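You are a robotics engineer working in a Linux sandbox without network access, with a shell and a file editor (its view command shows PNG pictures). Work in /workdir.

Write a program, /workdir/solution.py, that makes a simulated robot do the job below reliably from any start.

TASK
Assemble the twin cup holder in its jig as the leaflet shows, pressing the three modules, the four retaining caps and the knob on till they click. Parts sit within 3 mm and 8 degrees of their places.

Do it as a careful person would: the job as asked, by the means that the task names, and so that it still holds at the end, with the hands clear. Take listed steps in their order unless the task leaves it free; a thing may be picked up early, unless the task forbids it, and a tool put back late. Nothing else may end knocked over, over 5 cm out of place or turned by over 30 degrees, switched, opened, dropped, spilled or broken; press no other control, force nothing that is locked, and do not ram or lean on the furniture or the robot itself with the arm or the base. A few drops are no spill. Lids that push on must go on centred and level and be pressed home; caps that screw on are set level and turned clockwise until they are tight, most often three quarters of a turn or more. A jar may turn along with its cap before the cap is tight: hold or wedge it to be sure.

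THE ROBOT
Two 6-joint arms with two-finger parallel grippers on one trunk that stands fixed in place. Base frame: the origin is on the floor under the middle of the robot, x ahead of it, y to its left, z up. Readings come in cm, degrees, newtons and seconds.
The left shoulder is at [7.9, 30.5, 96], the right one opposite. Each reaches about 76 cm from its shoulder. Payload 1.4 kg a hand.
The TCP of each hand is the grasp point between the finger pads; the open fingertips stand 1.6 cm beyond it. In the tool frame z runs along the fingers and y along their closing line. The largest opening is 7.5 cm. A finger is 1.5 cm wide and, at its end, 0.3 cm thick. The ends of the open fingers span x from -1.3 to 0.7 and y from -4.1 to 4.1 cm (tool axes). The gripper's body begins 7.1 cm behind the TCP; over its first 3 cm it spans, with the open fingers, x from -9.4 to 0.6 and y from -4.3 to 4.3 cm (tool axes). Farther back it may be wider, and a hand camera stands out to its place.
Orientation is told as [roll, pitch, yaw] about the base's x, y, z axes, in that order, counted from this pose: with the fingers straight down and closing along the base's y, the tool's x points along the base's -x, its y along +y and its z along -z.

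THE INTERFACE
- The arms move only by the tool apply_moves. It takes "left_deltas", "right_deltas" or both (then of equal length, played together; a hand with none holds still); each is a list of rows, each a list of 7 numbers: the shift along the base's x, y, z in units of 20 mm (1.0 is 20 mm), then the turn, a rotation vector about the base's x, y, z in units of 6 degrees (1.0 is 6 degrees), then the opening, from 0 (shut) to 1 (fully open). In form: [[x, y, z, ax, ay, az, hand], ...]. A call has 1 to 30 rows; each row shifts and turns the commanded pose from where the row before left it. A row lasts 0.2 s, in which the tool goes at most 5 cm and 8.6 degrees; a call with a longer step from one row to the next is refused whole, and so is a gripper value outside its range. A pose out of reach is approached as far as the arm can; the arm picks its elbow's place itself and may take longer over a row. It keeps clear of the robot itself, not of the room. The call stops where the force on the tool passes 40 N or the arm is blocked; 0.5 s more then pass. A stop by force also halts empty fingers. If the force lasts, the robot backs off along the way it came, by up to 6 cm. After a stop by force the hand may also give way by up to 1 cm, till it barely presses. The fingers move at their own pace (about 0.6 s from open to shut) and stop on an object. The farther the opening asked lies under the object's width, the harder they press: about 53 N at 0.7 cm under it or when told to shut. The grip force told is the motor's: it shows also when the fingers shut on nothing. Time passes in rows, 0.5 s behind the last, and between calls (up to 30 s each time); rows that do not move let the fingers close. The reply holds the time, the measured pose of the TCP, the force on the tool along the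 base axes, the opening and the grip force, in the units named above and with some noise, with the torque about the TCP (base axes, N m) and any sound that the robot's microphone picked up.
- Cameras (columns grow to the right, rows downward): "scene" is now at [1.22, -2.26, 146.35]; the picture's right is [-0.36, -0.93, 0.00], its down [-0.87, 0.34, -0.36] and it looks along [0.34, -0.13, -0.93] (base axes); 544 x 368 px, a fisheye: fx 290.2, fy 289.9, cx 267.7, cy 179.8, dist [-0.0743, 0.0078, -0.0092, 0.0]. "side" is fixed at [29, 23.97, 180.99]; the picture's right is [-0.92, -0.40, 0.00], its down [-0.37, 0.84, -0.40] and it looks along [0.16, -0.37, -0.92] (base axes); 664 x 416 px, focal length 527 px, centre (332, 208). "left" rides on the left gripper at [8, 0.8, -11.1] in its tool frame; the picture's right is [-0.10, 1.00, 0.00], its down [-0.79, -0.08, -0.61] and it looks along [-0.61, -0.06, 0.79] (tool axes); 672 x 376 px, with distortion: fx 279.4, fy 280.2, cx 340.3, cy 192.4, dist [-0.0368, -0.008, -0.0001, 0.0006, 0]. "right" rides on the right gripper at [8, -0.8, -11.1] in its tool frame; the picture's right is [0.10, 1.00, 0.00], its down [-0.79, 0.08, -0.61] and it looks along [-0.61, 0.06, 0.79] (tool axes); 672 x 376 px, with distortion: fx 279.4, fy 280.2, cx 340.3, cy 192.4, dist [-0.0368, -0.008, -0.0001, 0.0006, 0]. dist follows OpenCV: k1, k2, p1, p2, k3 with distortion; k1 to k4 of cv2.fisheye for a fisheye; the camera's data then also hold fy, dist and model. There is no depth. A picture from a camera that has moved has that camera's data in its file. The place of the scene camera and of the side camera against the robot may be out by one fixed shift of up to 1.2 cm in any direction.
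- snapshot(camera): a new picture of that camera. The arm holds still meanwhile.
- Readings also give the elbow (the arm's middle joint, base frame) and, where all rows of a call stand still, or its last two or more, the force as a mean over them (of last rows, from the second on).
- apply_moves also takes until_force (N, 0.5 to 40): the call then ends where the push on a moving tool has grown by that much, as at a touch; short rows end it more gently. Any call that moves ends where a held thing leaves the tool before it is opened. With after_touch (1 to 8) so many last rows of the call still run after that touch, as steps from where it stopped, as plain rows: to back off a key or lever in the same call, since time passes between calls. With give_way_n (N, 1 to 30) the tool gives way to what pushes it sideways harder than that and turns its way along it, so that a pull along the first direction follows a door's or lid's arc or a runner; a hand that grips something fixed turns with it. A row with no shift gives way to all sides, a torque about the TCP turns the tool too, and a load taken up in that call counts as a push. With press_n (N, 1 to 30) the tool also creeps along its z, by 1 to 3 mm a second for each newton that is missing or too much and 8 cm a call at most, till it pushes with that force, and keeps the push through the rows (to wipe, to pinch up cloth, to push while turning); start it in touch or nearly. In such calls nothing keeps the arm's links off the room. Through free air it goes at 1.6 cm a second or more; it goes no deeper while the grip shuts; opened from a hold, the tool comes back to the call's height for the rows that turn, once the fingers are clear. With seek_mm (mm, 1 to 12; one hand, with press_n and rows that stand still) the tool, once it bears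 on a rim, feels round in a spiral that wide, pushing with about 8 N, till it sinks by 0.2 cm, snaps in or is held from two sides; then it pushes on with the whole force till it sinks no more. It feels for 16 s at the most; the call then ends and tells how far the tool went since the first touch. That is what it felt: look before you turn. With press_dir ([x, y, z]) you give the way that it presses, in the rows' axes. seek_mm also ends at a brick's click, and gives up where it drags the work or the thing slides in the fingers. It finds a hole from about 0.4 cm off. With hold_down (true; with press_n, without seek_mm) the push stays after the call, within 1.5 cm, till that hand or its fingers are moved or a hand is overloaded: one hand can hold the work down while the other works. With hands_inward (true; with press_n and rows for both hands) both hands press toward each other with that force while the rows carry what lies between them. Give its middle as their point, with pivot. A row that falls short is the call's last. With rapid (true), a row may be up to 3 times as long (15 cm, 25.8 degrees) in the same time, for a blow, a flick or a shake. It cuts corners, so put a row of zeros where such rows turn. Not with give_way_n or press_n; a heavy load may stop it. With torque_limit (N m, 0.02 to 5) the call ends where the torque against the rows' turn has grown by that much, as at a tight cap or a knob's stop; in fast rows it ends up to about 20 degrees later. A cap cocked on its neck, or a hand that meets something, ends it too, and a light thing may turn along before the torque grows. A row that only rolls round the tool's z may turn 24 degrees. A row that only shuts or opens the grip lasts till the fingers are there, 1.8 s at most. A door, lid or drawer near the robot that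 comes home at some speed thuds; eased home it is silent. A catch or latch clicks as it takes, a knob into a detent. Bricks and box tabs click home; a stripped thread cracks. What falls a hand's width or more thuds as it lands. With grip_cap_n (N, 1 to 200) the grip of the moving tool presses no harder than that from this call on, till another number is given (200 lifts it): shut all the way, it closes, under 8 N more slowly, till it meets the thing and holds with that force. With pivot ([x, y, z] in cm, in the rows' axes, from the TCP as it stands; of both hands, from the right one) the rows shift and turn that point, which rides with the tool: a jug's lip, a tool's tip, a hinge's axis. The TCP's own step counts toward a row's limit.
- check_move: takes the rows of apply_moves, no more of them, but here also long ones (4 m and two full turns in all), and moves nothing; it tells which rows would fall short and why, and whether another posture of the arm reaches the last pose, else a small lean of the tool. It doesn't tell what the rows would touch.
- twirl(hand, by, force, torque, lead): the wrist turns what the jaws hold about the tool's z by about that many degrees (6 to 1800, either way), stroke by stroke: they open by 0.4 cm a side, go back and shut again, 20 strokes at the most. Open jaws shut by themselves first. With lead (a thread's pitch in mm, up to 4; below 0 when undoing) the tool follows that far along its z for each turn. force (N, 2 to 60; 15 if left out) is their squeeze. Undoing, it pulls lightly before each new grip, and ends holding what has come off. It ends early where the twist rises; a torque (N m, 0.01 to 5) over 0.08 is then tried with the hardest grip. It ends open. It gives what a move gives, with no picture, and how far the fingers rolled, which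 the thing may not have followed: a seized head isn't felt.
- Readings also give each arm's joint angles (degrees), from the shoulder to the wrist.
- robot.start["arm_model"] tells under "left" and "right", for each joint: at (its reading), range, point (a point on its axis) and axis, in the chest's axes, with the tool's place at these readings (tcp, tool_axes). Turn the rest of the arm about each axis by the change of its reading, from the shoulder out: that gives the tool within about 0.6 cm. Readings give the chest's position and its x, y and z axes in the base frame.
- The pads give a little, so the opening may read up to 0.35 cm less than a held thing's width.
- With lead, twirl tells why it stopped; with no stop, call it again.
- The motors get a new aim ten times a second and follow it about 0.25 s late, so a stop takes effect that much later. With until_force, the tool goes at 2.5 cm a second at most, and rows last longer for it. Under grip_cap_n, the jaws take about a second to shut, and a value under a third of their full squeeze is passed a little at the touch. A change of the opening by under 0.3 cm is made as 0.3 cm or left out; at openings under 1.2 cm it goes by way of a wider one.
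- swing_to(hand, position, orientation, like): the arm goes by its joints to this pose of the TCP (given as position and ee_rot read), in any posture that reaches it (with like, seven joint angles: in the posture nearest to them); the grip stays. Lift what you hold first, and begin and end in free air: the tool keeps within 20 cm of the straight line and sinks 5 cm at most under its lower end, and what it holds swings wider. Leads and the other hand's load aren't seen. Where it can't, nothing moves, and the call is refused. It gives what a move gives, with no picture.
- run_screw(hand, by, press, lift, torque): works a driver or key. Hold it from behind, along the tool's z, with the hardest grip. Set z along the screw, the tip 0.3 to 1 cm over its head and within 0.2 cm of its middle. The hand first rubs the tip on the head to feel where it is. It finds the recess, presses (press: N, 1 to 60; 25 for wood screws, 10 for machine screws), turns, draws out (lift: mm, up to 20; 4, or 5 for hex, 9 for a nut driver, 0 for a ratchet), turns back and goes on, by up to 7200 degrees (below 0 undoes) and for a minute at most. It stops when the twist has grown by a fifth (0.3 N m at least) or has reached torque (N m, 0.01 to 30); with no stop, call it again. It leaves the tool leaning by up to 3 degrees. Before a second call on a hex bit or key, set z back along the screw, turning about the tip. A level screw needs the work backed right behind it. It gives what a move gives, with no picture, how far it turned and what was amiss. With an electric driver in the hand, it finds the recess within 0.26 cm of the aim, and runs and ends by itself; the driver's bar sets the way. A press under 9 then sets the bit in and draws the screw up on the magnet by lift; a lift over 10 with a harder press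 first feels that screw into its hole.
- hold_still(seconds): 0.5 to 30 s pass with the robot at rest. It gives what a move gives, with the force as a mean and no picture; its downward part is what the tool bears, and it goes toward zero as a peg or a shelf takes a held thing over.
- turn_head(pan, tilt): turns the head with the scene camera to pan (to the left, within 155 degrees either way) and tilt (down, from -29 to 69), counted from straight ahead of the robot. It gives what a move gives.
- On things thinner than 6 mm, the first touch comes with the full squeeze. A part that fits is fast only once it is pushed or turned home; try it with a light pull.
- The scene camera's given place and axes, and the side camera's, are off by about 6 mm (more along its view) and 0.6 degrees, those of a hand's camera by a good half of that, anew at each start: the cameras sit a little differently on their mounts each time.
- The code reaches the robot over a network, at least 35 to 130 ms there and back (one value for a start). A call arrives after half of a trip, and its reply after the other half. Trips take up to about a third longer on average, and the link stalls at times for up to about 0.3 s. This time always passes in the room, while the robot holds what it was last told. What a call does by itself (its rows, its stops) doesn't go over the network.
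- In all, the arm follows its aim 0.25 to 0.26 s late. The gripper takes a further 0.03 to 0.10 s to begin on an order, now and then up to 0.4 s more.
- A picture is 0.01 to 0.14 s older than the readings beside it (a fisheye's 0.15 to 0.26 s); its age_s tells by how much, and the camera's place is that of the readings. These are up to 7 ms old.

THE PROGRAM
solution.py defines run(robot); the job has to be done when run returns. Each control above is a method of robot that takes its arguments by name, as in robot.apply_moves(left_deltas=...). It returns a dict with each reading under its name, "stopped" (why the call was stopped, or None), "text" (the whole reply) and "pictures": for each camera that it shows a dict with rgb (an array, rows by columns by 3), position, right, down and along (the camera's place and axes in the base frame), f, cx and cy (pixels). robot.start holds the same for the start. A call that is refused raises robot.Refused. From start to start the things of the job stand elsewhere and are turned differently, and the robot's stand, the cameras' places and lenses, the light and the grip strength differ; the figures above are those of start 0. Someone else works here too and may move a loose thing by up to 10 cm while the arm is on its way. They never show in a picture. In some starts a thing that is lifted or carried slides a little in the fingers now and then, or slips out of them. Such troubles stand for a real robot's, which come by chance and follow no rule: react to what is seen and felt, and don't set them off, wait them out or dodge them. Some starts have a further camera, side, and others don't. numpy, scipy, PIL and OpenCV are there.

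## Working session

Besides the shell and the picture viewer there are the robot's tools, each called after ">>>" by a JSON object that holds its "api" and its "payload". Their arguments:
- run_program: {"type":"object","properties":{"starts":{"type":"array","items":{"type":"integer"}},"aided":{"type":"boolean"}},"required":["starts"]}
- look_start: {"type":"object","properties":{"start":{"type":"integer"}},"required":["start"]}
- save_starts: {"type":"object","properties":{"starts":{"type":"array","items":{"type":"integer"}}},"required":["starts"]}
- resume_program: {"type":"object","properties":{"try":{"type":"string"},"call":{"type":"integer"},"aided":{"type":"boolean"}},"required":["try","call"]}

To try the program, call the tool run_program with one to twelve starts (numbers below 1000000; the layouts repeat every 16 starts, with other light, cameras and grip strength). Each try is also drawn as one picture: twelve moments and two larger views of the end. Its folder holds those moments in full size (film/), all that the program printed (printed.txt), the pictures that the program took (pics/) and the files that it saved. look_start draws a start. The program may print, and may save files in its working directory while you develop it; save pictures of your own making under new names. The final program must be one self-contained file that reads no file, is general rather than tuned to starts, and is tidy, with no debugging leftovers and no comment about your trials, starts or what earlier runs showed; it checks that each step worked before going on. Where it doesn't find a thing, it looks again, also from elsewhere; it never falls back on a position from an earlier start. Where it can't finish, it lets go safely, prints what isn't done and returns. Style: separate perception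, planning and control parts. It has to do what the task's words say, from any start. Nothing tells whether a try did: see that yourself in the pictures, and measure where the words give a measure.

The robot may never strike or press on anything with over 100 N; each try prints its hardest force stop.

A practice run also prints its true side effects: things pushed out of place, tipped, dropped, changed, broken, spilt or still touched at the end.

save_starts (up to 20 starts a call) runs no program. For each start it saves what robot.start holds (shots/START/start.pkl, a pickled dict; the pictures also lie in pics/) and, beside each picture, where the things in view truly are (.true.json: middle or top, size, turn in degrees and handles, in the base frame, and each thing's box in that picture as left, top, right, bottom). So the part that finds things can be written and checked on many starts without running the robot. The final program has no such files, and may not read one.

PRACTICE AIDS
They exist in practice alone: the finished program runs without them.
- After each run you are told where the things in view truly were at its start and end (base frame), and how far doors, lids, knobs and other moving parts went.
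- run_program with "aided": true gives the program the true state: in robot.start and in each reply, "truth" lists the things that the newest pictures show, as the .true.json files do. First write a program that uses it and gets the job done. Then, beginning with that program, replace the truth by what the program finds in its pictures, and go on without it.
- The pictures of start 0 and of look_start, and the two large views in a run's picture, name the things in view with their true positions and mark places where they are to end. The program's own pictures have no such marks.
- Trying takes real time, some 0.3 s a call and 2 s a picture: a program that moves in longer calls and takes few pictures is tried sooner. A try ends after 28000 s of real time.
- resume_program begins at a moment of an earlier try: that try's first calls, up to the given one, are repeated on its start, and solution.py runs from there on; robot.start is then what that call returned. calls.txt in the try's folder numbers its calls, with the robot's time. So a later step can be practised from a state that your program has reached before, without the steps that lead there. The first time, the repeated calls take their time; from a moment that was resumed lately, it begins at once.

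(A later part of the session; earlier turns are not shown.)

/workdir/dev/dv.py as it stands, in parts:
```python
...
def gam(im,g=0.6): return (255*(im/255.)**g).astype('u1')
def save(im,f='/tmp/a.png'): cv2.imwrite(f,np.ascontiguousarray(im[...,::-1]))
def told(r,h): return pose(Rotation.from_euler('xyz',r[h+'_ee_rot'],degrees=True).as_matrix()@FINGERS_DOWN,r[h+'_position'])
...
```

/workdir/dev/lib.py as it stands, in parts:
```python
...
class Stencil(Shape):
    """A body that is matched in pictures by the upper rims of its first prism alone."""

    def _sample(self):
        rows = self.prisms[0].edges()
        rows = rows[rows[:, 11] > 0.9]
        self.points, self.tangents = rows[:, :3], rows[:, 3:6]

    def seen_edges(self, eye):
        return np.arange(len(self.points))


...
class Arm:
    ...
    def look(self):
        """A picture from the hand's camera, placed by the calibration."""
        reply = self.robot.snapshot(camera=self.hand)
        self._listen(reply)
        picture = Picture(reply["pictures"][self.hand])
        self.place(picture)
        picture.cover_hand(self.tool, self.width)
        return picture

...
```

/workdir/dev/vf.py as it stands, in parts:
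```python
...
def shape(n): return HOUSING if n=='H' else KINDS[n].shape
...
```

>>> {"api": "run_program", "payload": {"starts": [304,305,306,307,308,309,310,311,312,313]}}

```text
start 304: the program ran to its end; ended at 1691 s after 1024 calls; force stops 2, the hardest at 40 N; side effects: none; picture: runs/029_start304/film.png
truly, at the start (base frame, cm): blue well mat middle [41.3, 3.1, 74.4], turned 157.0 degrees; white light ring middle [59.1, 2.6, 74.4], turned 18.0 degrees; blue well mat middle [44.0, 15.5, 74.4], turned 63.0 degrees; white light ring middle [65.6, -39.3, 74.4], turned 86.0 degrees; orange grip finger middle [38.9, -21.6, 75.4], turned 28.0 degrees; orange grip finger middle [69.2, 7.1, 75.4], turned 62.0 degrees; orange grip finger middle [51.4, 11.9, 75.4], turned -92.0 degrees; orange grip finger middle [70.3, -1.2, 75.4], turned 152.0 degrees; orange grip finger middle [50.3, 7.5, 75.4], turned -14.0 degrees; orange grip finger middle [62.9, 13.5, 75.4], turned 179.0 degrees; black trim bezel middle [67.0, -17.5, 74.4], turned -90.0 degrees; black charger module middle [55.8, -44.2, 75.0], turned 15.0 degrees; yellow lamp module middle [47.7, -41.3, 74.7], turned -141.0 degrees; green dimmer module middle [38.2, -29.1, 74.9], turned -49.0 degrees; silver dimmer knob middle [35.8, -34.9, 74.7], turned -1.0 degrees; white retaining cap middle [35.6, -39.1, 74.6], turned 57.0 degrees
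truly, at the end (base frame, cm): blue well mat middle [50.4, -11.9, 75.3], turned 91.0 degrees; white light ring middle [50.4, -11.9, 80.4], turned -134.0 degrees; blue well mat middle [50.4, -23.2, 75.3], turned 91.0 degrees; white light ring middle [50.3, -23.2, 80.4], turned 68.0 degrees; orange grip finger middle [50.4, -27.5, 79.3], turned -89.0 degrees; orange grip finger middle [54.7, -23.3, 79.3], turned 0.0 degrees; orange grip finger middle [54.7, -11.9, 79.3], turned 0.0 degrees; orange grip finger middle [46.2, -11.9, 79.3], turned 179.0 degrees; orange grip finger middle [50.4, -7.6, 79.3], turned 90.0 degrees; orange grip finger middle [46.1, -23.2, 79.3], turned -180.0 degrees; black trim bezel middle [50.4, -17.6, 81.2], turned -90.0 degrees; black charger module middle [46.4, -17.6, 79.9], turned 90.0 degrees; yellow lamp module middle [50.4, -17.6, 79.3], turned 90.0 degrees; green dimmer module middle [54.4, -17.5, 80.2], turned -180.0 degrees; silver dimmer knob middle [54.4, -17.5, 82.5], turned -22.0 degrees; white retaining cap middle [46.0, -7.6, 82.3], turned 30.0 degrees
The cup holder is assembled.

start 305: the program ran to its end; ended at 1655 s after 965 calls; force stops 1, the hardest at 40 N; side effects: none; picture: runs/029_start305/film.png
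truly, at the start (base frame, cm): blue well mat middle [52.7, 19.7, 74.4], turned -85.0 degrees; white light ring middle [68.5, 12.0, 74.4], turned -90.0 degrees; blue well mat middle [42.3, 11.9, 74.4], turned 90.0 degrees; white light ring middle [65.6, -27.3, 74.4], turned 68.0 degrees; orange grip finger middle [41.3, -2.7, 75.4], turned -108.0 degrees; orange grip finger middle [35.4, -4.4, 75.4], turned -163.0 degrees; orange grip finger middle [75.5, 7.9, 75.4], turned -80.0 degrees; orange grip finger middle [69.3, 23.7, 75.4], turned 29.0 degrees; orange grip finger middle [35.2, 23.7, 75.4], turned 108.0 degrees; orange grip finger middle [60.9, 25.9, 75.4], turned -124.0 degrees; black trim bezel middle [66.3, -7.3, 74.4], turned -96.0 degrees; black charger module middle [37.8, -21.4, 75.0], turned -143.0 degrees; yellow lamp module middle [41.8, -7.8, 74.7], turned -58.0 degrees; green dimmer module middle [49.6, -25.6, 74.9], turned 59.0 degrees; silver dimmer knob middle [52.4, -37.9, 74.7], turned -86.0 degrees; white retaining cap middle [44.6, -26.1, 74.6], turned 121.0 degrees
truly, at the end (base frame, cm): blue well mat middle [50.4, -13.3, 75.3], turned 89.0 degrees; white light ring middle [50.4, -1.9, 80.4], turned 117.0 degrees; blue well mat middle [50.4, -1.8, 75.3], turned 89.0 degrees; white light ring middle [50.5, -13.2, 80.4], turned 96.0 degrees; orange grip finger middle [46.2, -13.2, 79.3], turned 180.0 degrees; orange grip finger middle [46.3, -1.8, 79.3], turned 180.0 degrees; orange grip finger middle [50.5, 2.4, 79.3], turned 90.0 degrees; orange grip finger middle [54.7, -1.8, 79.3], turned 0.0 degrees; orange grip finger middle [54.7, -13.2, 79.3], turned 0.0 degrees; black trim bezel middle [50.4, -7.6, 81.2], turned -90.0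 degrees; black charger module middle [46.5, -7.5, 79.9], turned 90.0 degrees; yellow lamp module middle [50.5, -7.5, 79.3], turned 90.0 degrees; green dimmer module middle [54.5, -7.5, 80.2], turned 180.0 degrees; silver dimmer knob middle [54.5, -7.5, 82.5], turned -26.0 degrees; white retaining cap middle [46.1, 2.5, 82.3], turned 135.0 degrees; white retaining cap middle [54.9, -17.6, 82.3], turned 106.0 degrees
The cup holder is assembled.

start 306: the program ran to its end; ended at 1582 s after 949 calls; force stops 0; side effects: none; picture: runs/029_start306/film.png
truly, at the start (base frame, cm): blue well mat middle [54.7, 15.4, 74.4], turned 34.0 degrees; white light ring middle [55.9, 28.0, 74.4], turned 153.0 degrees; blue well mat middle [35.1, 17.3, 74.4], turned -4.0 degrees; white light ring middle [68.0, -25.7, 74.4], turned -137.0 degrees; orange grip finger middle [40.5, -3.7, 75.4], turned 103.0 degrees; orange grip finger middle [46.5, 7.7, 75.4], turned -63.0 degrees; orange grip finger middle [40.0, 10.3, 75.4], turned 68.0 degrees; orange grip finger middle [70.6, 25.8, 75.4], turned 95.0 degrees; orange grip finger middle [44.9, 12.1, 75.4], turned 101.0 degrees; orange grip finger middle [47.0, 20.0, 75.4], turned 103.0 degrees; black trim bezel middle [69.9, -5.5, 74.4], turned -92.0 degrees; black charger module middle [41.6, -37.4, 75.0], turned 168.0 degrees; yellow lamp module middle [59.0, -38.1, 74.7], turned -146.0 degrees; green dimmer module middle [56.0, -30.3, 74.9], turned -59.0 degrees; silver dimmer knob middle [47.7, -37.0, 74.7], turned -10.0 degrees; white retaining cap middle [39.8, -9.2, 74.6], turned 55.0 degrees
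truly, at the end (base frame, cm): blue well mat middle [50.5, -1.8, 75.3], turned 89.0 degrees; white light ring middle [50.4, -1.9, 80.4], turned -177.0 degrees; blue well mat middle [50.4, -13.2, 75.3], turned -91.0 degrees; white light ring middle [50.4, -13.1, 80.4], turned -147.0 degrees; orange grip finger middle [46.2, -1.8, 79.3], turned 180.0 degrees; orange grip finger middle [54.7, -1.8, 79.3], turned 0.0 degrees; orange grip finger middle [50.5, -17.4, 79.3], turned -90.0 degrees; orange grip finger middle [54.7, -13.2, 79.3], turned 0.0 degrees; orange grip finger middle [50.5, 2.5, 79.3], turned 90.0 degrees; orange grip finger middle [46.2, -13.2, 79.3], turned 180.0 degrees; black trim bezel middle [50.4, -7.5, 81.2], turned -90.0 degrees; black charger module middle [46.5, -7.5, 79.9], turned -90.0 degrees; yellow lamp module middle [50.5, -7.5, 79.3], turned 90.0 degrees; green dimmer module middle [54.5, -7.5, 80.2], turned -90.0 degrees; silver dimmer knob middle [54.5, -7.5, 82.5], turned 34.0 degrees; white retaining cap middle [46.1, -17.5, 82.3], turned -148.0 degrees
The cup holder is assembled.

start 307: the program ran to its end; ended at 2788 s after 1529 calls; force stops 1, the hardest at 40 N; side effects: none; picture: runs/029_start307/film.png
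truly, at the start (base frame, cm): blue well mat middle [38.3, 19.4, 74.4], turned -147.0 degrees; white light ring middle [67.6, 8.8, 74.4], turned -82.0 degrees; blue well mat middle [48.8, 6.7, 74.4], turned -32.0 degrees; white light ring middle [41.9, -34.1, 74.4], turned 21.0 degrees; orange grip finger middle [58.1, 2.8, 75.4], turned 11.0 degrees; orange grip finger middle [54.2, 22.8, 75.4], turned -79.0 degrees; orange grip finger middle [51.5, 17.4, 75.4], turned 161.0 degrees; orange grip finger middle [57.0, 16.2, 75.4], turned 73.0 degrees; orange grip finger middle [52.8, 30.2, 75.4], turned 143.0 degrees; orange grip finger middle [71.4, 18.2, 75.4], turned -83.0 degrees; black trim bezel middle [65.4, -11.5, 74.4], turned -91.0 degrees; black charger module middle [53.4, -43.0, 75.0], turned -7.0 degrees; yellow lamp module middle [75.0, -36.3, 74.7], turned 113.0 degrees; green dimmer module middle [66.2, -34.9, 74.9], turned 122.0 degrees; silver dimmer knob middle [70.2, -29.6, 74.7], turned 156.0 degrees; white retaining cap middle [35.2, -4.0, 74.6], turned 125.0 degrees
truly, at the end (base frame, cm): blue well mat middle [50.3, -18.3, 75.3], turned -90.0 degrees; white light ring middle [50.5, -6.7, 80.4], turned 141.0 degrees; blue well mat middle [50.3, -6.9, 75.3], turned -90.0 degrees; white light ring middle [50.3, -18.2, 80.4], turned 140.0 degrees; orange grip finger middle [46.2, -6.9, 79.3], turned 180.0 degrees; orange grip finger middle [50.4, -22.5, 79.3], turned -90.0 degrees; orange grip finger middle [46.2, -18.2, 79.3], turned 180.0 degrees; orange grip finger middle [50.4, -2.6, 79.3], turned 90.0 degrees; orange grip finger middle [54.7, -6.9, 79.3], turned 0.0 degrees; orange grip finger middle [54.7, -18.3, 79.3], turned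 0.0 degrees; black trim bezel middle [50.4, -12.6, 81.2], turned -90.0 degrees; black charger module middle [46.4, -12.5, 79.9], turned 90.0 degrees; yellow lamp module middle [50.4, -12.5, 79.3], turned 90.0 degrees; green dimmer module middle [54.5, -12.6, 80.2], turned 180.0 degrees; silver dimmer knob middle [54.5, -12.5, 82.5], turned 105.0 degrees; white retaining cap middle [46.1, -2.5, 82.3], turned -144.0 degrees
The cup holder is assembled.

start 308: the program ran to its end; ended at 1692 s after 1030 calls; force stops 0; side effects: none; picture: runs/029_start308/film.png
truly, at the start (base frame, cm): blue well mat middle [40.1, 29.2, 74.4], turned -177.0 degrees; white light ring middle [71.4, 8.9, 74.4], turned -94.0 degrees; blue well mat middle [38.0, 7.5, 74.4], turned 142.0 degrees; white light ring middle [67.1, -31.0, 74.4], turned 5.0 degrees; orange grip finger middle [49.8, 23.2, 75.4], turned -38.0 degrees; orange grip finger middle [68.7, 19.1, 75.4], turned -178.0 degrees; orange grip finger middle [74.2, 17.4, 75.4], turned 16.0 degrees; orange grip finger middle [55.0, 35.8, 75.4], turned 118.0 degrees; orange grip finger middle [54.8, 22.4, 75.4], turned -66.0 degrees; orange grip finger middle [59.2, 12.6, 75.4], turned -116.0 degrees; black trim bezel middle [66.4, -11.0, 74.4], turned 75.0 degrees; black charger module middle [35.5, -3.0, 75.0], turned 148.0 degrees; yellow lamp module middle [47.7, -27.6, 74.7], turned 93.0 degrees; green dimmer module middle [59.0, -33.2, 74.9], turned 94.0 degrees; silver dimmer knob middle [49.4, -36.4, 74.7], turned -2.0 degrees; white retaining cap middle [40.1, -13.1, 74.6], turned 90.0 degrees
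truly, at the end (base frame, cm): blue well mat middle [50.4, -1.8, 75.3], turned 90.0 degrees; white light ring middle [50.4, -1.9, 80.4], turned 111.0 degrees; blue well mat middle [50.4, -13.3, 75.3], turned 90.0 degrees; white light ring middle [50.4, -13.2, 80.4], turned 31.0 degrees; orange grip finger middle [46.2, -13.3, 79.3], turned -180.0 degrees; orange grip finger middle [50.4, -17.5, 79.3], turned -90.0 degrees; orange grip finger middle [54.7, -13.3, 79.3], turned 1.0 degrees; orange grip finger middle [54.7, -1.9, 79.3], turned 0.0 degrees; orange grip finger middle [50.5, 2.4, 79.3], turned 90.0 degrees; orange grip finger middle [46.2, -1.8, 79.3], turned 180.0 degrees; black trim bezel middle [50.4, -7.6, 81.2], turned -90.0 degrees; black charger module middle [46.4, -7.5, 79.9], turned 90.0 degrees; yellow lamp module middle [50.5, -7.5, 79.3], turned 90.0 degrees; green dimmer module middle [54.5, -7.5, 80.2], turned -90.0 degrees; silver dimmer knob middle [54.5, -7.5, 82.5], turned 44.0 degrees; white retaining cap middle [46.0, -17.5, 82.3], turned -121.0 degrees
The cup holder is assembled.

start 309: the program ran to its end; ended at 1550 s after 953 calls; force stops 0; side effects: none; picture: runs/029_start309/film.png
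truly, at the start (base frame, cm): blue well mat middle [37.2, -23.5, 74.4], turned -62.0 degrees; white light ring middle [66.8, 10.4, 74.4], turned -88.0 degrees; blue well mat middle [79.1, 15.6, 74.4], turned 156.0 degrees; white light ring middle [68.7, -38.1, 74.4], turned 156.0 degrees; orange grip finger middle [71.4, 19.4, 75.4], turned 69.0 degrees; orange grip finger middle [47.8, 1.7, 75.4], turned -8.0 degrees; orange grip finger middle [52.1, 9.4, 75.4], turned 137.0 degrees; orange grip finger middle [40.3, 11.5, 75.4], turned -95.0 degrees; orange grip finger middle [51.8, 28.2, 75.4], turned 139.0 degrees; orange grip finger middle [46.0, 12.3, 75.4], turned -112.0 degrees; black trim bezel middle [68.9, -12.0, 74.4], turned -86.0 degrees; black charger module middle [51.6, -32.6, 75.0], turned -48.0 degrees; yellow lamp module middle [53.5, -39.8, 74.7], turned 68.0 degrees; green dimmer module middle [45.6, -31.8, 74.9], turned 124.0 degrees; silver dimmer knob middle [57.8, -30.3, 74.7], turned 120.0 degrees; white retaining cap middle [38.0, -9.4, 74.6], turned -24.0 degrees
truly, at the end (base frame, cm): blue well mat middle [50.4, -18.3, 75.3], turned -90.0 degrees; white light ring middle [50.4, -6.9, 80.4], turned -79.0 degrees; blue well mat middle [50.4, -6.9, 75.3], turned 90.0 degrees; white light ring middle [50.4, -18.1, 80.4], turned -145.0 degrees; orange grip finger middle [54.7, -18.2, 79.3], turned 0.0 degrees; orange grip finger middle [46.2, -6.8, 79.3], turned -180.0 degrees; orange grip finger middle [50.5, -2.6, 79.3], turned 90.0 degrees; orange grip finger middle [50.4, -22.5, 79.3], turned -90.0 degrees; orange grip finger middle [54.7, -6.9, 79.3], turned 0.0 degrees; orange grip finger middle [46.2, -18.2, 79.3], turned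 180.0 degrees; black trim bezel middle [50.5, -12.6, 81.2], turned -90.0 degrees; black charger module middle [46.4, -12.5, 79.9], turned 90.0 degrees; yellow lamp module middle [50.4, -12.5, 79.3], turned 90.0 degrees; green dimmer module middle [54.5, -12.5, 80.2], turned 180.0 degrees; silver dimmer knob middle [54.5, -12.5, 82.5], turned 5.0 degrees; white retaining cap middle [46.1, -2.5, 82.3], turned -70.0 degrees
The cup holder is assembled.

start 310: the program ran to its end; ended at 1782 s after 1076 calls; force stops 0; side effects: none; picture: runs/029_start310/film.png
truly, at the start (base frame, cm): blue well mat middle [39.7, 9.4, 74.4], turned 21.0 degrees; white light ring middle [63.9, 6.7, 74.4], turned -122.0 degrees; blue well mat middle [54.1, 21.6, 74.4], turned -161.0 degrees; white light ring middle [67.9, -38.9, 74.4], turned -164.0 degrees; orange grip finger middle [44.5, 24.5, 75.4], turned -53.0 degrees; orange grip finger middle [79.3, 16.4, 75.4], turned -174.0 degrees; orange grip finger middle [56.7, 29.3, 75.4], turned 147.0 degrees; orange grip finger middle [47.8, 7.2, 75.4], turned -16.0 degrees; orange grip finger middle [54.6, 13.8, 75.4], turned -83.0 degrees; orange grip finger middle [72.5, 16.5, 75.4], turned 11.0 degrees; black trim bezel middle [66.1, -14.0, 74.4], turned -96.0 degrees; black charger module middle [39.6, -10.3, 75.0], turned 28.0 degrees; yellow lamp module middle [41.6, -31.4, 74.7], turned 120.0 degrees; green dimmer module middle [51.4, -37.1, 74.9], turned -135.0 degrees; silver dimmer knob middle [37.8, -26.5, 74.7], turned 71.0 degrees; white retaining cap middle [52.6, -31.0, 74.6], turned 48.0 degrees
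truly, at the end (base frame, cm): blue well mat middle [50.5, -7.0, 75.3], turned -91.0 degrees; white light ring middle [50.5, -6.8, 80.4], turned 99.0 degrees; blue well mat middle [50.4, -18.3, 75.3], turned -91.0 degrees; white light ring middle [50.5, -18.3, 80.4], turned -155.0 degrees; orange grip finger middle [54.7, -18.3, 79.3], turned 0.0 degrees; orange grip finger middle [50.6, -2.6, 79.3], turned 89.0 degrees; orange grip finger middle [54.8, -6.9, 79.3], turned -1.0 degrees; orange grip finger middle [46.3, -6.9, 79.3], turned 180.0 degrees; orange grip finger middle [46.2, -18.2, 79.3], turned 179.0 degrees; orange grip finger middle [50.4, -22.5, 79.3], turned -91.0 degrees; black trim bezel middle [50.5, -12.6, 81.2], turned -90.0 degrees; black charger module middle [46.5, -12.5, 79.9], turned 90.0 degrees; yellow lamp module middle [50.5, -12.6, 79.3], turned -90.0 degrees; green dimmer module middle [54.5, -12.6, 80.2], turned 179.0 degrees; silver dimmer knob middle [54.5, -12.6, 82.5], turned -70.0 degrees; white retaining cap middle [46.2, -2.5, 82.3], turned 107.0 degrees
The cup holder is assembled.

start 311: the program ran to its end; ended at 1663 s after 1011 calls; force stops 1, the hardest at 40 N; side effects: none; picture: runs/029_start311/film.png
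truly, at the start (base frame, cm): blue well mat middle [41.3, 16.8, 74.4], turned -113.0 degrees; white light ring middle [69.3, 8.4, 74.4], turned -116.0 degrees; blue well mat middle [57.1, 8.5, 74.4], turned -117.0 degrees; white light ring middle [59.0, -34.3, 74.4], turned -175.0 degrees; orange grip finger middle [43.0, 3.7, 75.4], turned -81.0 degrees; orange grip finger middle [41.0, 25.5, 75.4], turned -8.0 degrees; orange grip finger middle [56.4, 23.0, 75.4], turned 99.0 degrees; orange grip finger middle [35.7, 4.8, 75.4], turned -138.0 degrees; orange grip finger middle [56.9, 16.7, 75.4], turned 127.0 degrees; orange grip finger middle [74.3, 17.9, 75.4], turned -137.0 degrees; black trim bezel middle [70.1, -14.3, 74.4], turned -91.0 degrees; black charger module middle [50.3, -38.8, 75.0], turned 140.0 degrees; yellow lamp module middle [65.0, -43.5, 74.7], turned 145.0 degrees; green dimmer module middle [47.8, -28.3, 74.9], turned 157.0 degrees; silver dimmer knob middle [39.6, -23.4, 74.7], turned 148.0 degrees; white retaining cap middle [56.2, -27.1, 74.6], turned -100.0 degrees
truly, at the end (base frame, cm): blue well mat middle [50.3, -18.3, 75.3], turned 91.0 degrees; white light ring middle [50.5, -6.8, 80.4], turned 105.0 degrees; blue well mat middle [50.4, -6.9, 75.3], turned 92.0 degrees; white light ring middle [50.5, -18.3, 80.4], turned -174.0 degrees; orange grip finger middle [46.3, -6.8, 79.3], turned 180.0 degrees; orange grip finger middle [54.8, -6.9, 79.3], turned -1.0 degrees; orange grip finger middle [50.4, -22.5, 79.3], turned -91.0 degrees; orange grip finger middle [46.2, -18.2, 79.3], turned 180.0 degrees; orange grip finger middle [50.6, -2.6, 79.3], turned 89.0 degrees; orange grip finger middle [54.7, -18.3, 79.3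], turned -1.0 degrees; black trim bezel middle [50.5, -12.5, 81.2], turned -90.0 degrees; black charger module middle [46.5, -12.5, 79.9], turned 90.0 degrees; yellow lamp module middle [50.5, -12.6, 79.3], turned -91.0 degrees; green dimmer module middle [54.5, -12.6, 80.2], turned 180.0 degrees; silver dimmer knob middle [54.5, -12.6, 82.5], turned 168.0 degrees; white retaining cap middle [54.8, -22.6, 82.3], turned -101.0 degrees
The cup holder is assembled.

start 312: the program ran to its end; ended at 1637 s after 954 calls; force stops 0; side effects: none; picture: runs/029_start312/film.png
truly, at the start (base frame, cm): blue well mat middle [38.6, 7.1, 74.4], turned -65.0 degrees; white light ring middle [69.1, 10.1, 74.4], turned -169.0 degrees; blue well mat middle [55.7, 7.1, 74.4], turned -65.0 degrees; white light ring middle [69.0, -32.9, 74.4], turned -81.0 degrees; orange grip finger middle [41.7, -13.2, 75.4], turned 95.0 degrees; orange grip finger middle [36.0, -0.4, 75.4], turned -2.0 degrees; orange grip finger middle [39.1, 15.0, 75.4], turned 7.0 degrees; orange grip finger middle [58.9, 18.2, 75.4], turned 16.0 degrees; orange grip finger middle [54.6, 24.2, 75.4], turned 57.0 degrees; orange grip finger middle [53.5, 17.5, 75.4], turned -11.0 degrees; black trim bezel middle [67.1, -13.2, 74.4], turned -98.0 degrees; black charger module middle [49.9, -33.4, 75.0], turned 29.0 degrees; yellow lamp module middle [76.8, -42.1, 74.7], turned -16.0 degrees; green dimmer module middle [45.2, -40.3, 74.9], turned -177.0 degrees; silver dimmer knob middle [57.2, -33.3, 74.7], turned -70.0 degrees; white retaining cap middle [35.7, -27.4, 74.6], turned 17.0 degrees
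truly, at the end (base frame, cm): blue well mat middle [50.4, -7.0, 75.3], turned -91.0 degrees; white light ring middle [50.4, -6.8, 80.4], turned 38.0 degrees; blue well mat middle [50.3, -18.3, 75.3], turned -89.0 degrees; white light ring middle [50.3, -18.2, 80.4], turned 6.0 degrees; orange grip finger middle [46.2, -18.2, 79.3], turned 180.0 degrees; orange grip finger middle [50.4, -22.5, 79.3], turned -90.0 degrees; orange grip finger middle [46.2, -6.9, 79.3], turned -180.0 degrees; orange grip finger middle [50.5, -2.6, 79.3], turned 89.0 degrees; orange grip finger middle [54.7, -6.9, 79.3], turned 0.0 degrees; orange grip finger middle [54.7, -18.3, 79.3], turned 0.0 degrees; black trim bezel middle [50.4, -12.6, 81.2], turned -90.0 degrees; black charger module middle [46.5, -12.5, 79.9], turned 90.0 degrees; yellow lamp module middle [50.5, -12.6, 79.3], turned -90.0 degrees; green dimmer module middle [54.5, -12.6, 80.2], turned 90.0 degrees; silver dimmer knob middle [54.5, -12.5, 82.5], turned -175.0 degrees; white retaining cap middle [46.0, -22.5, 82.3], turned -80.0 degrees
The cup holder is assembled.

start 313: the program ran to its end; ended at 1419 s after 887 calls; force stops 0; side effects: none; picture: runs/029_start313/film.png
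truly, at the start (base frame, cm): blue well mat middle [41.7, 28.4, 74.4], turned -108.0 degrees; white light ring middle [63.3, 11.9, 74.4], turned -108.0 degrees; blue well mat middle [51.3, 5.7, 74.4], turned -81.0 degrees; white light ring middle [68.7, -41.0, 74.4], turned -107.0 degrees; orange grip finger middle [43.7, 15.0, 75.4], turned -116.0 degrees; orange grip finger middle [72.2, 14.7, 75.4], turned -94.0 degrees; orange grip finger middle [35.6, -3.9, 75.4], turned 40.0 degrees; orange grip finger middle [41.6, 8.5, 75.4], turned 21.0 degrees; orange grip finger middle [49.9, 18.9, 75.4], turned -27.0 degrees; orange grip finger middle [69.1, 21.0, 75.4], turned -127.0 degrees; black trim bezel middle [67.1, -10.7, 74.4], turned -89.0 degrees; black charger module middle [37.6, -23.0, 75.0], turned 110.0 degrees; yellow lamp module middle [55.0, -34.1, 74.7], turned -10.0 degrees; green dimmer module middle [38.7, -17.0, 74.9], turned -122.0 degrees; silver dimmer knob middle [38.8, -11.7, 74.7], turned -23.0 degrees; white retaining cap middle [73.4, -27.5, 74.6], turned 120.0 degrees
truly, at the end (base frame, cm): blue well mat middle [50.4, -18.3, 75.3], turned 91.0 degrees; white light ring middle [50.4, -6.9, 80.4], turned -124.0 degrees; blue well mat middle [50.3, -6.9, 75.3], turned -89.0 degrees; white light ring middle [50.4, -18.2, 80.4], turned -80.0 degrees; orange grip finger middle [46.2, -18.2, 79.3], turned 180.0 degrees; orange grip finger middle [54.7, -18.3, 79.3], turned 0.0 degrees; orange grip finger middle [46.2, -6.9, 79.3], turned 180.0 degrees; orange grip finger middle [50.5, -2.6, 79.3], turned 90.0 degrees; orange grip finger middle [50.4, -22.5, 79.3], turned -90.0 degrees; orange grip finger middle [54.7, -6.9, 79.3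], turned 0.0 degrees; black trim bezel middle [50.4, -12.6, 81.2], turned -90.0 degrees; black charger module middle [46.4, -12.5, 79.9], turned 90.0 degrees; yellow lamp module middle [50.4, -12.5, 79.3], turned 90.0 degrees; green dimmer module middle [54.4, -12.5, 80.2], turned 180.0 degrees; silver dimmer knob middle [54.5, -12.5, 82.5], turned 20.0 degrees; white retaining cap middle [46.0, -2.5, 82.3], turned -136.0 degrees
The cup holder is assembled.
```

View /workdir/runs/029_start305/film.png

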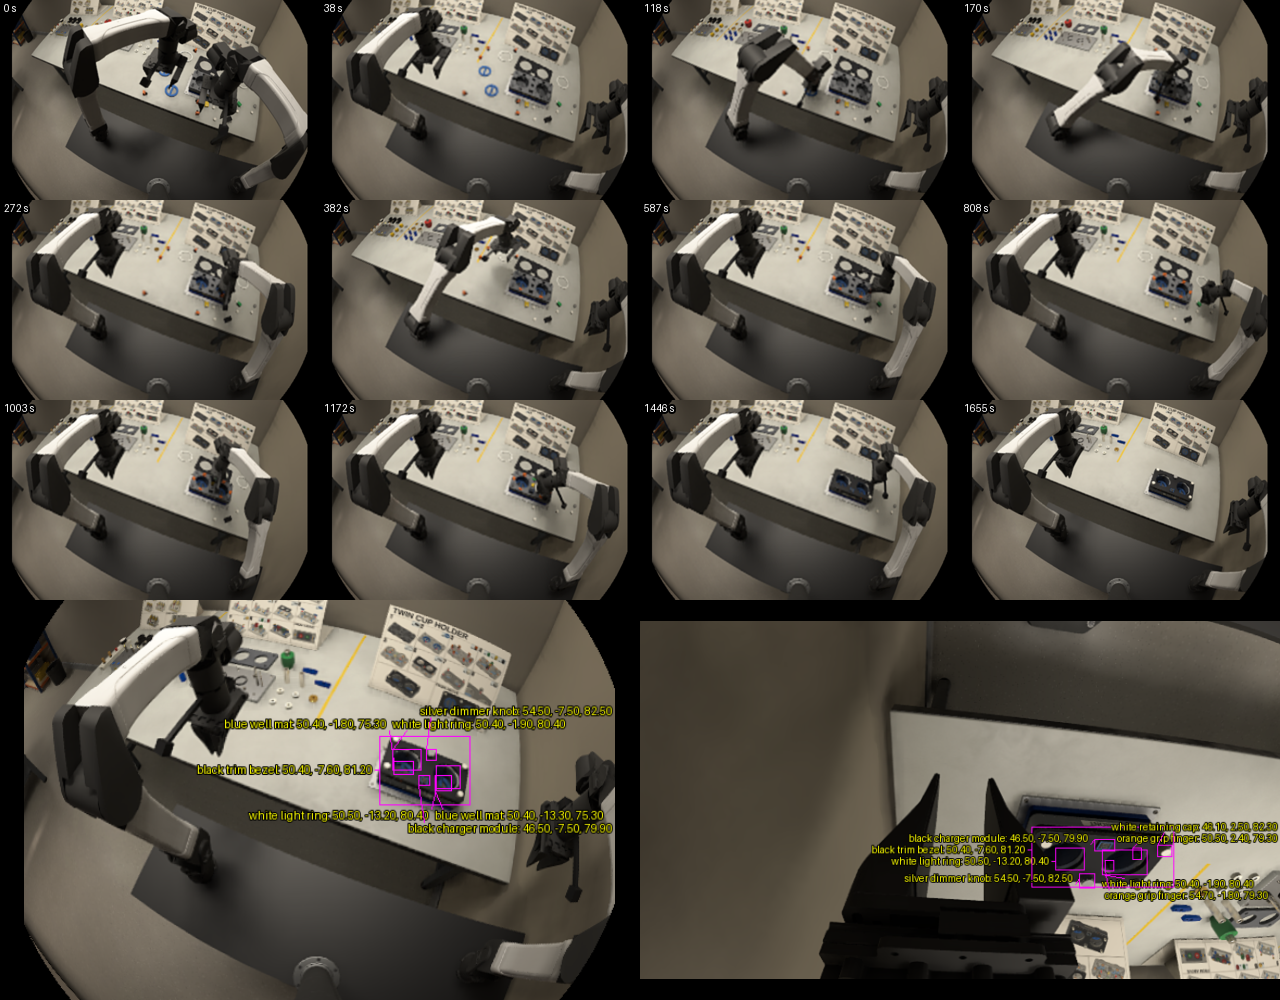

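```bash
cd /workdir/runs; ls 029_start305 029_start305/film; ls 029_start305/pics | tail -5;  ls 029_start305/pics | wc -l; head -5 029_start307/calls.txt | cut -c1-300; grep -c . 029_start307/calls.txt; grep -i "stop\|left the" 029_*/calls.txt | cut -c1-250 | head -30
```

```text
029_start305:
calls.txt
film
film.png
pics
printed.txt
solution.py

029_start305/film:
00_0s.png
01_38s.png
02_118s.png
03_170s.png
04_272s.png
05_382s.png
06_587s.png
07_808s.png
08_1003s.png
09_1172s.png
10_1446s.png
11_1655s.png
984_right.png
991_right.json
991_right.png
994_right.json
994_right.png
414
1 0.8 s swing_to
2 1.5 s swing_to
3 5.5 s apply_moves
4 6.3 s swing_to
5 9.0 s apply_moves
1529
```

```bash
cd /workdir/dev; cat > proof.py <<'E'
"""python proof.py RUN: per try, the housing before the bezel goes on, and the end."""
import sys,glob,re,cv2,numpy as np
tiles=[]
for d in sorted(glob.glob(f'/workdir/runs/{sys.argv[1]}_start*')):
    P=sorted([p for p in glob.glob(d+'/pics/*.png') if 'left' in p or 'right' in p],key=lambda p:int(re.findall(r'(\d+)_\w+\.png',p)[0]))
    best=None
    for k,p in enumerate(P):
        if k<0.55*len(P): continue
        im=cv2.imread(p); h,s,v=cv2.split(cv2.cvtColor(im,cv2.COLOR_BGR2HSV))
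        o=((h>3)&(h<17)&(s>120)&(v>70)).astype(np.uint8); g=((h>50)&(h<85)&(s>70)&(v>40)).sum(); y=((h>21)&(h<34)&(s>110)&(v>80)).sum()
        n,l,st,c=cv2.connectedComponentsWithStats(cv2.morphologyEx(o,cv2.MORPH_CLOSE,np.ones((7,7),np.uint8)))
        big=st[1:,4]>40
        if big.sum()<1: continue
        sc=min(big.sum(),6)+(g>30)+(y>30)+k/len(P)
        if best is None or sc>best[0]: best=(sc,im,c[1:][big].mean(0),p)
    im,c=best[1],best[2]; x=int(np.clip(c[0]-190,0,672-380)); y=int(np.clip(c[1]-130,0,376-260))
    a=cv2.resize(im[y:y+260,x:x+380],(322,220))
    e=cv2.imread(sorted(glob.glob(d+'/film/11_*.png'))[0]); g=cv2.GaussianBlur(e,(0,0),2)
    h,s,v=cv2.split(cv2.cvtColor(e,cv2.COLOR_BGR2HSV)); b=((h>98)&(h<120)&(s>90)&(v>30)).astype(np.float32)
    b=cv2.GaussianBlur(b*(cv2.blur((v<60).astype(np.float32),(41,41))),(0,0),14); cy,cx=np.unravel_index(b.argmax(),b.shape)
    x=int(np.clip(cx-70,0,e.shape[1]-140)); y=int(np.clip(cy-55,0,e.shape[0]-102))
    t=np.hstack([a,cv2.resize(e[y:y+102,x:x+140],(302,220),interpolation=cv2.INTER_CUBIC)])
    cv2.putText(t,d.split('start')[1],(4,18),0,0.6,(0,0,255),2); tiles.append(t)
if len(tiles)%2: tiles.append(tiles[0]*0)
cv2.imwrite('/tmp/proof.png',np.vstack([np.hstack(tiles[i:i+2]) for i in range(0,len(tiles),2)]))
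E
python proof.py 029
```

```text
(no output)
```

View /tmp/proof.png

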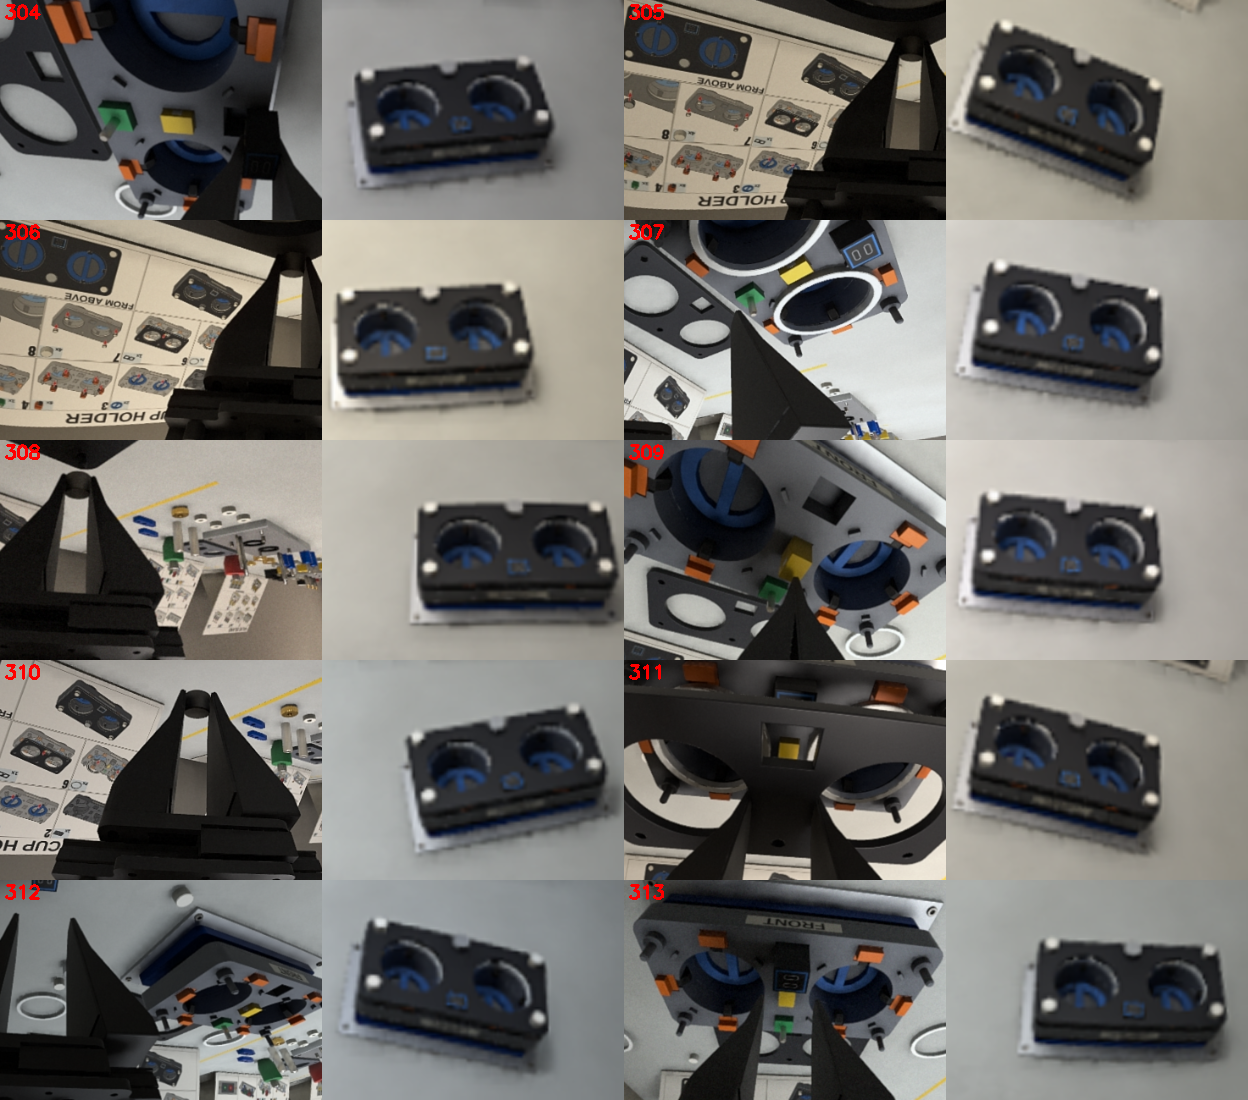

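```bash
cd /workdir/dev; cat > strip.py <<'E'
"""python strip.py RUN_startS t0 t1 [n] : the program's pictures between two robot times -> /tmp/a.png"""
import sys,glob,re,cv2,numpy as np
d='/workdir/runs/'+sys.argv[1]; t0,t1=map(float,sys.argv[2:4]); n=int(sys.argv[4]) if len(sys.argv)>4 else 12
C=[l.split() for l in open(d+'/calls.txt')]; T={int(c[0]):float(c[1]) for c in C}
P=sorted([(int(re.findall(r'(\d+)_\w+\.png',p)[0]),p) for p in glob.glob(d+'/pics/*.png')])
snaps=[int(c[0]) for c in C if c[3]=='snapshot']
P=[(k,p) for k,p in P if k>0]
if len(P)==len(snaps): P=[(T[s],p) for s,(k,p) in zip(snaps,P)]
else: P=[(T.get(k,0),p) for k,p in P]
P=[x for x in P if t0<=x[0]<=t1]; print(len(P),'pictures')
P=[P[i] for i in sorted(set(np.linspace(0,len(P)-1,n).astype(int)))]
cols=3 if n<=15 else 4 if n<=28 else 6; w=1290//cols; h=w*376//672; tiles=[]
for t,p in P:
    im=cv2.resize(cv2.imread(p),(w,h),interpolation=cv2.INTER_AREA); cv2.putText(im,f"{t:.0f} {p.split('_')[-1][0]}",(3,14),0,0.5,(0,0,255),2); tiles.append(im)
tiles+=[tiles[0]*0]*(-len(tiles)%cols)
cv2.imwrite('/tmp/a.png',np.vstack([np.hstack(tiles[i:i+cols]) for i in range(0,len(tiles),cols)]))
E
python strip.py 029_start305 1150 1260 6; cp /tmp/a.png /tmp/b.png; python strip.py 029_start307 60 2788 48
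```

```text
13 pictures
375 pictures
```

View /tmp/b.png

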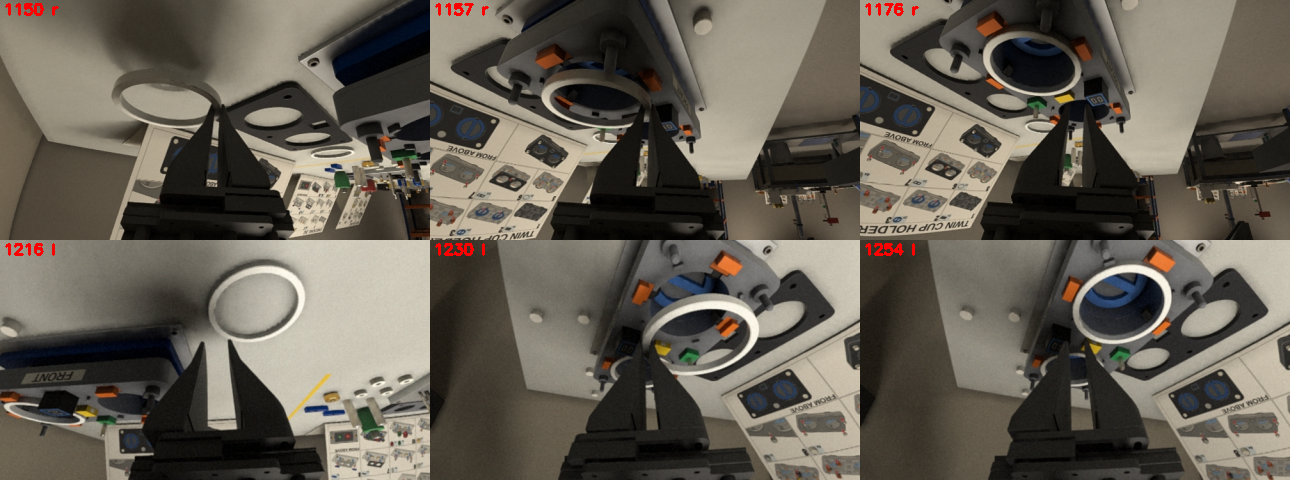

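View /tmp/a.png

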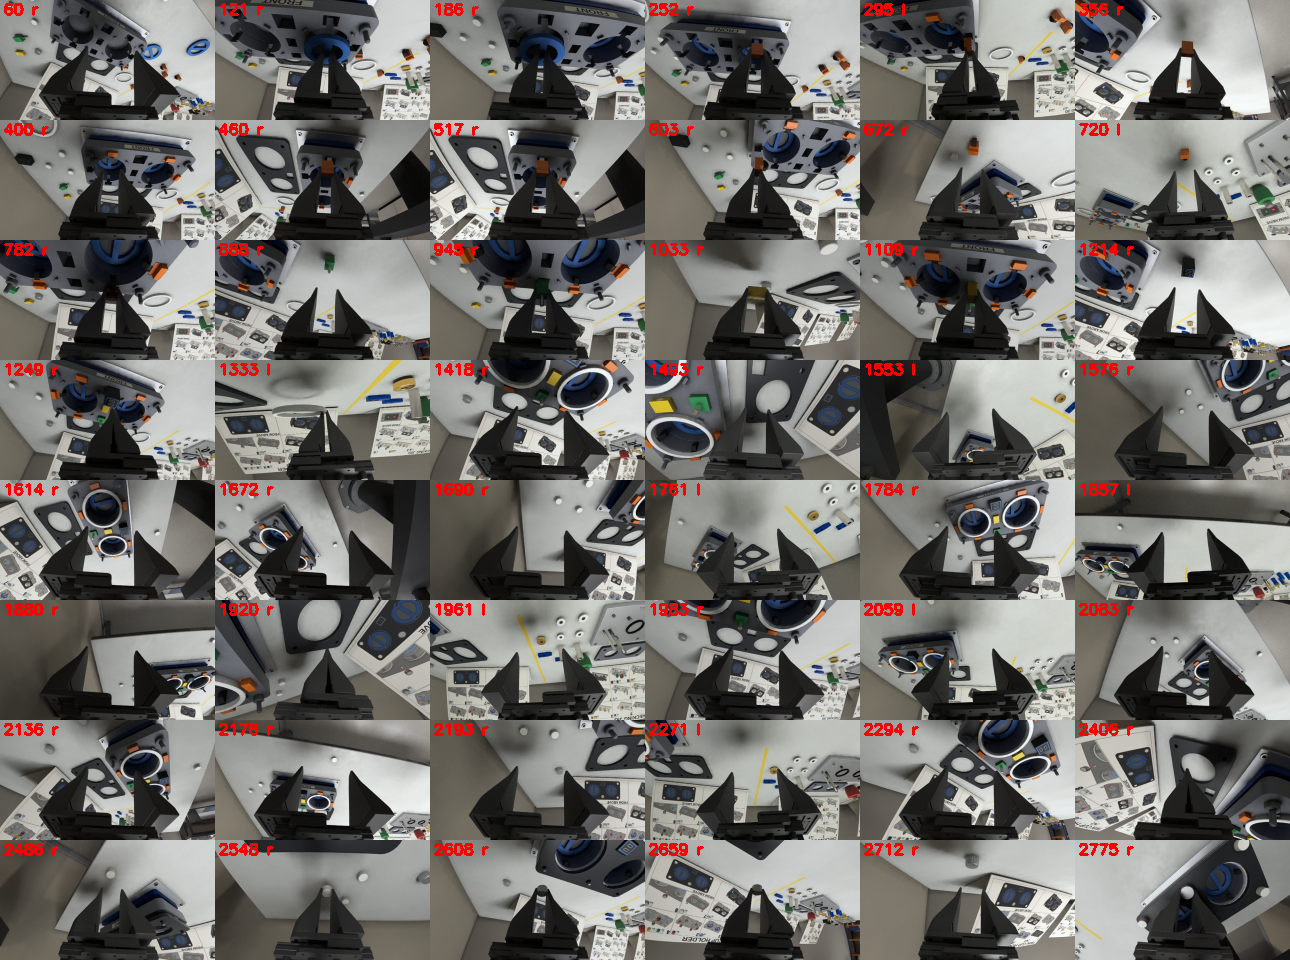

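```bash
cd /workdir/dev; python strip.py 029_start307 1395 1545 15; cp /tmp/a.png /tmp/b.png; python - <<'E'
C=[l.split() for l in open('/workdir/runs/029_start307/calls.txt')]
print(' '.join(f"{c[1]}{'S' if c[3]=='snapshot' else 'w' if c[3]=='swing_to' else ''}" for c in C if 1395<float(c[1])<1560))
E
```

```text
16 pictures
1397.1 1397.1S 1399.0 1401.0 1402.6 1404.1 1405.7 1406.9 1407.8 1409.5 1410.9 1412.4 1418.1 1418.2S 1427.4 1427.4S 1431.1 1431.2S 1433.1 1435.0 1436.2 1437.8 1439.3 1440.9 1441.7 1443.4 1444.8 1446.4 1450.4 1450.5S 1458.5 1458.6S 1463.2 1463.2S 1465.9 1467.8 1469.4 1470.8 1471.5 1473.3 1474.7 1476.0 1481.5 1481.5S 1490.7 1490.7S 1492.8 1492.9S 1494.8 1500.6 1500.7S 1510.2 1510.3S 1513.1 1513.1S 1515.7 1517.2 1522.0 1522.1S 1527.5 1527.6S 1536.5 1536.6S 1547.9 1548.6w 1551.0 1551.1S 1553.1 1553.2S 1555.2 1555.3S 1557.3 1557.4S 1559.9
```

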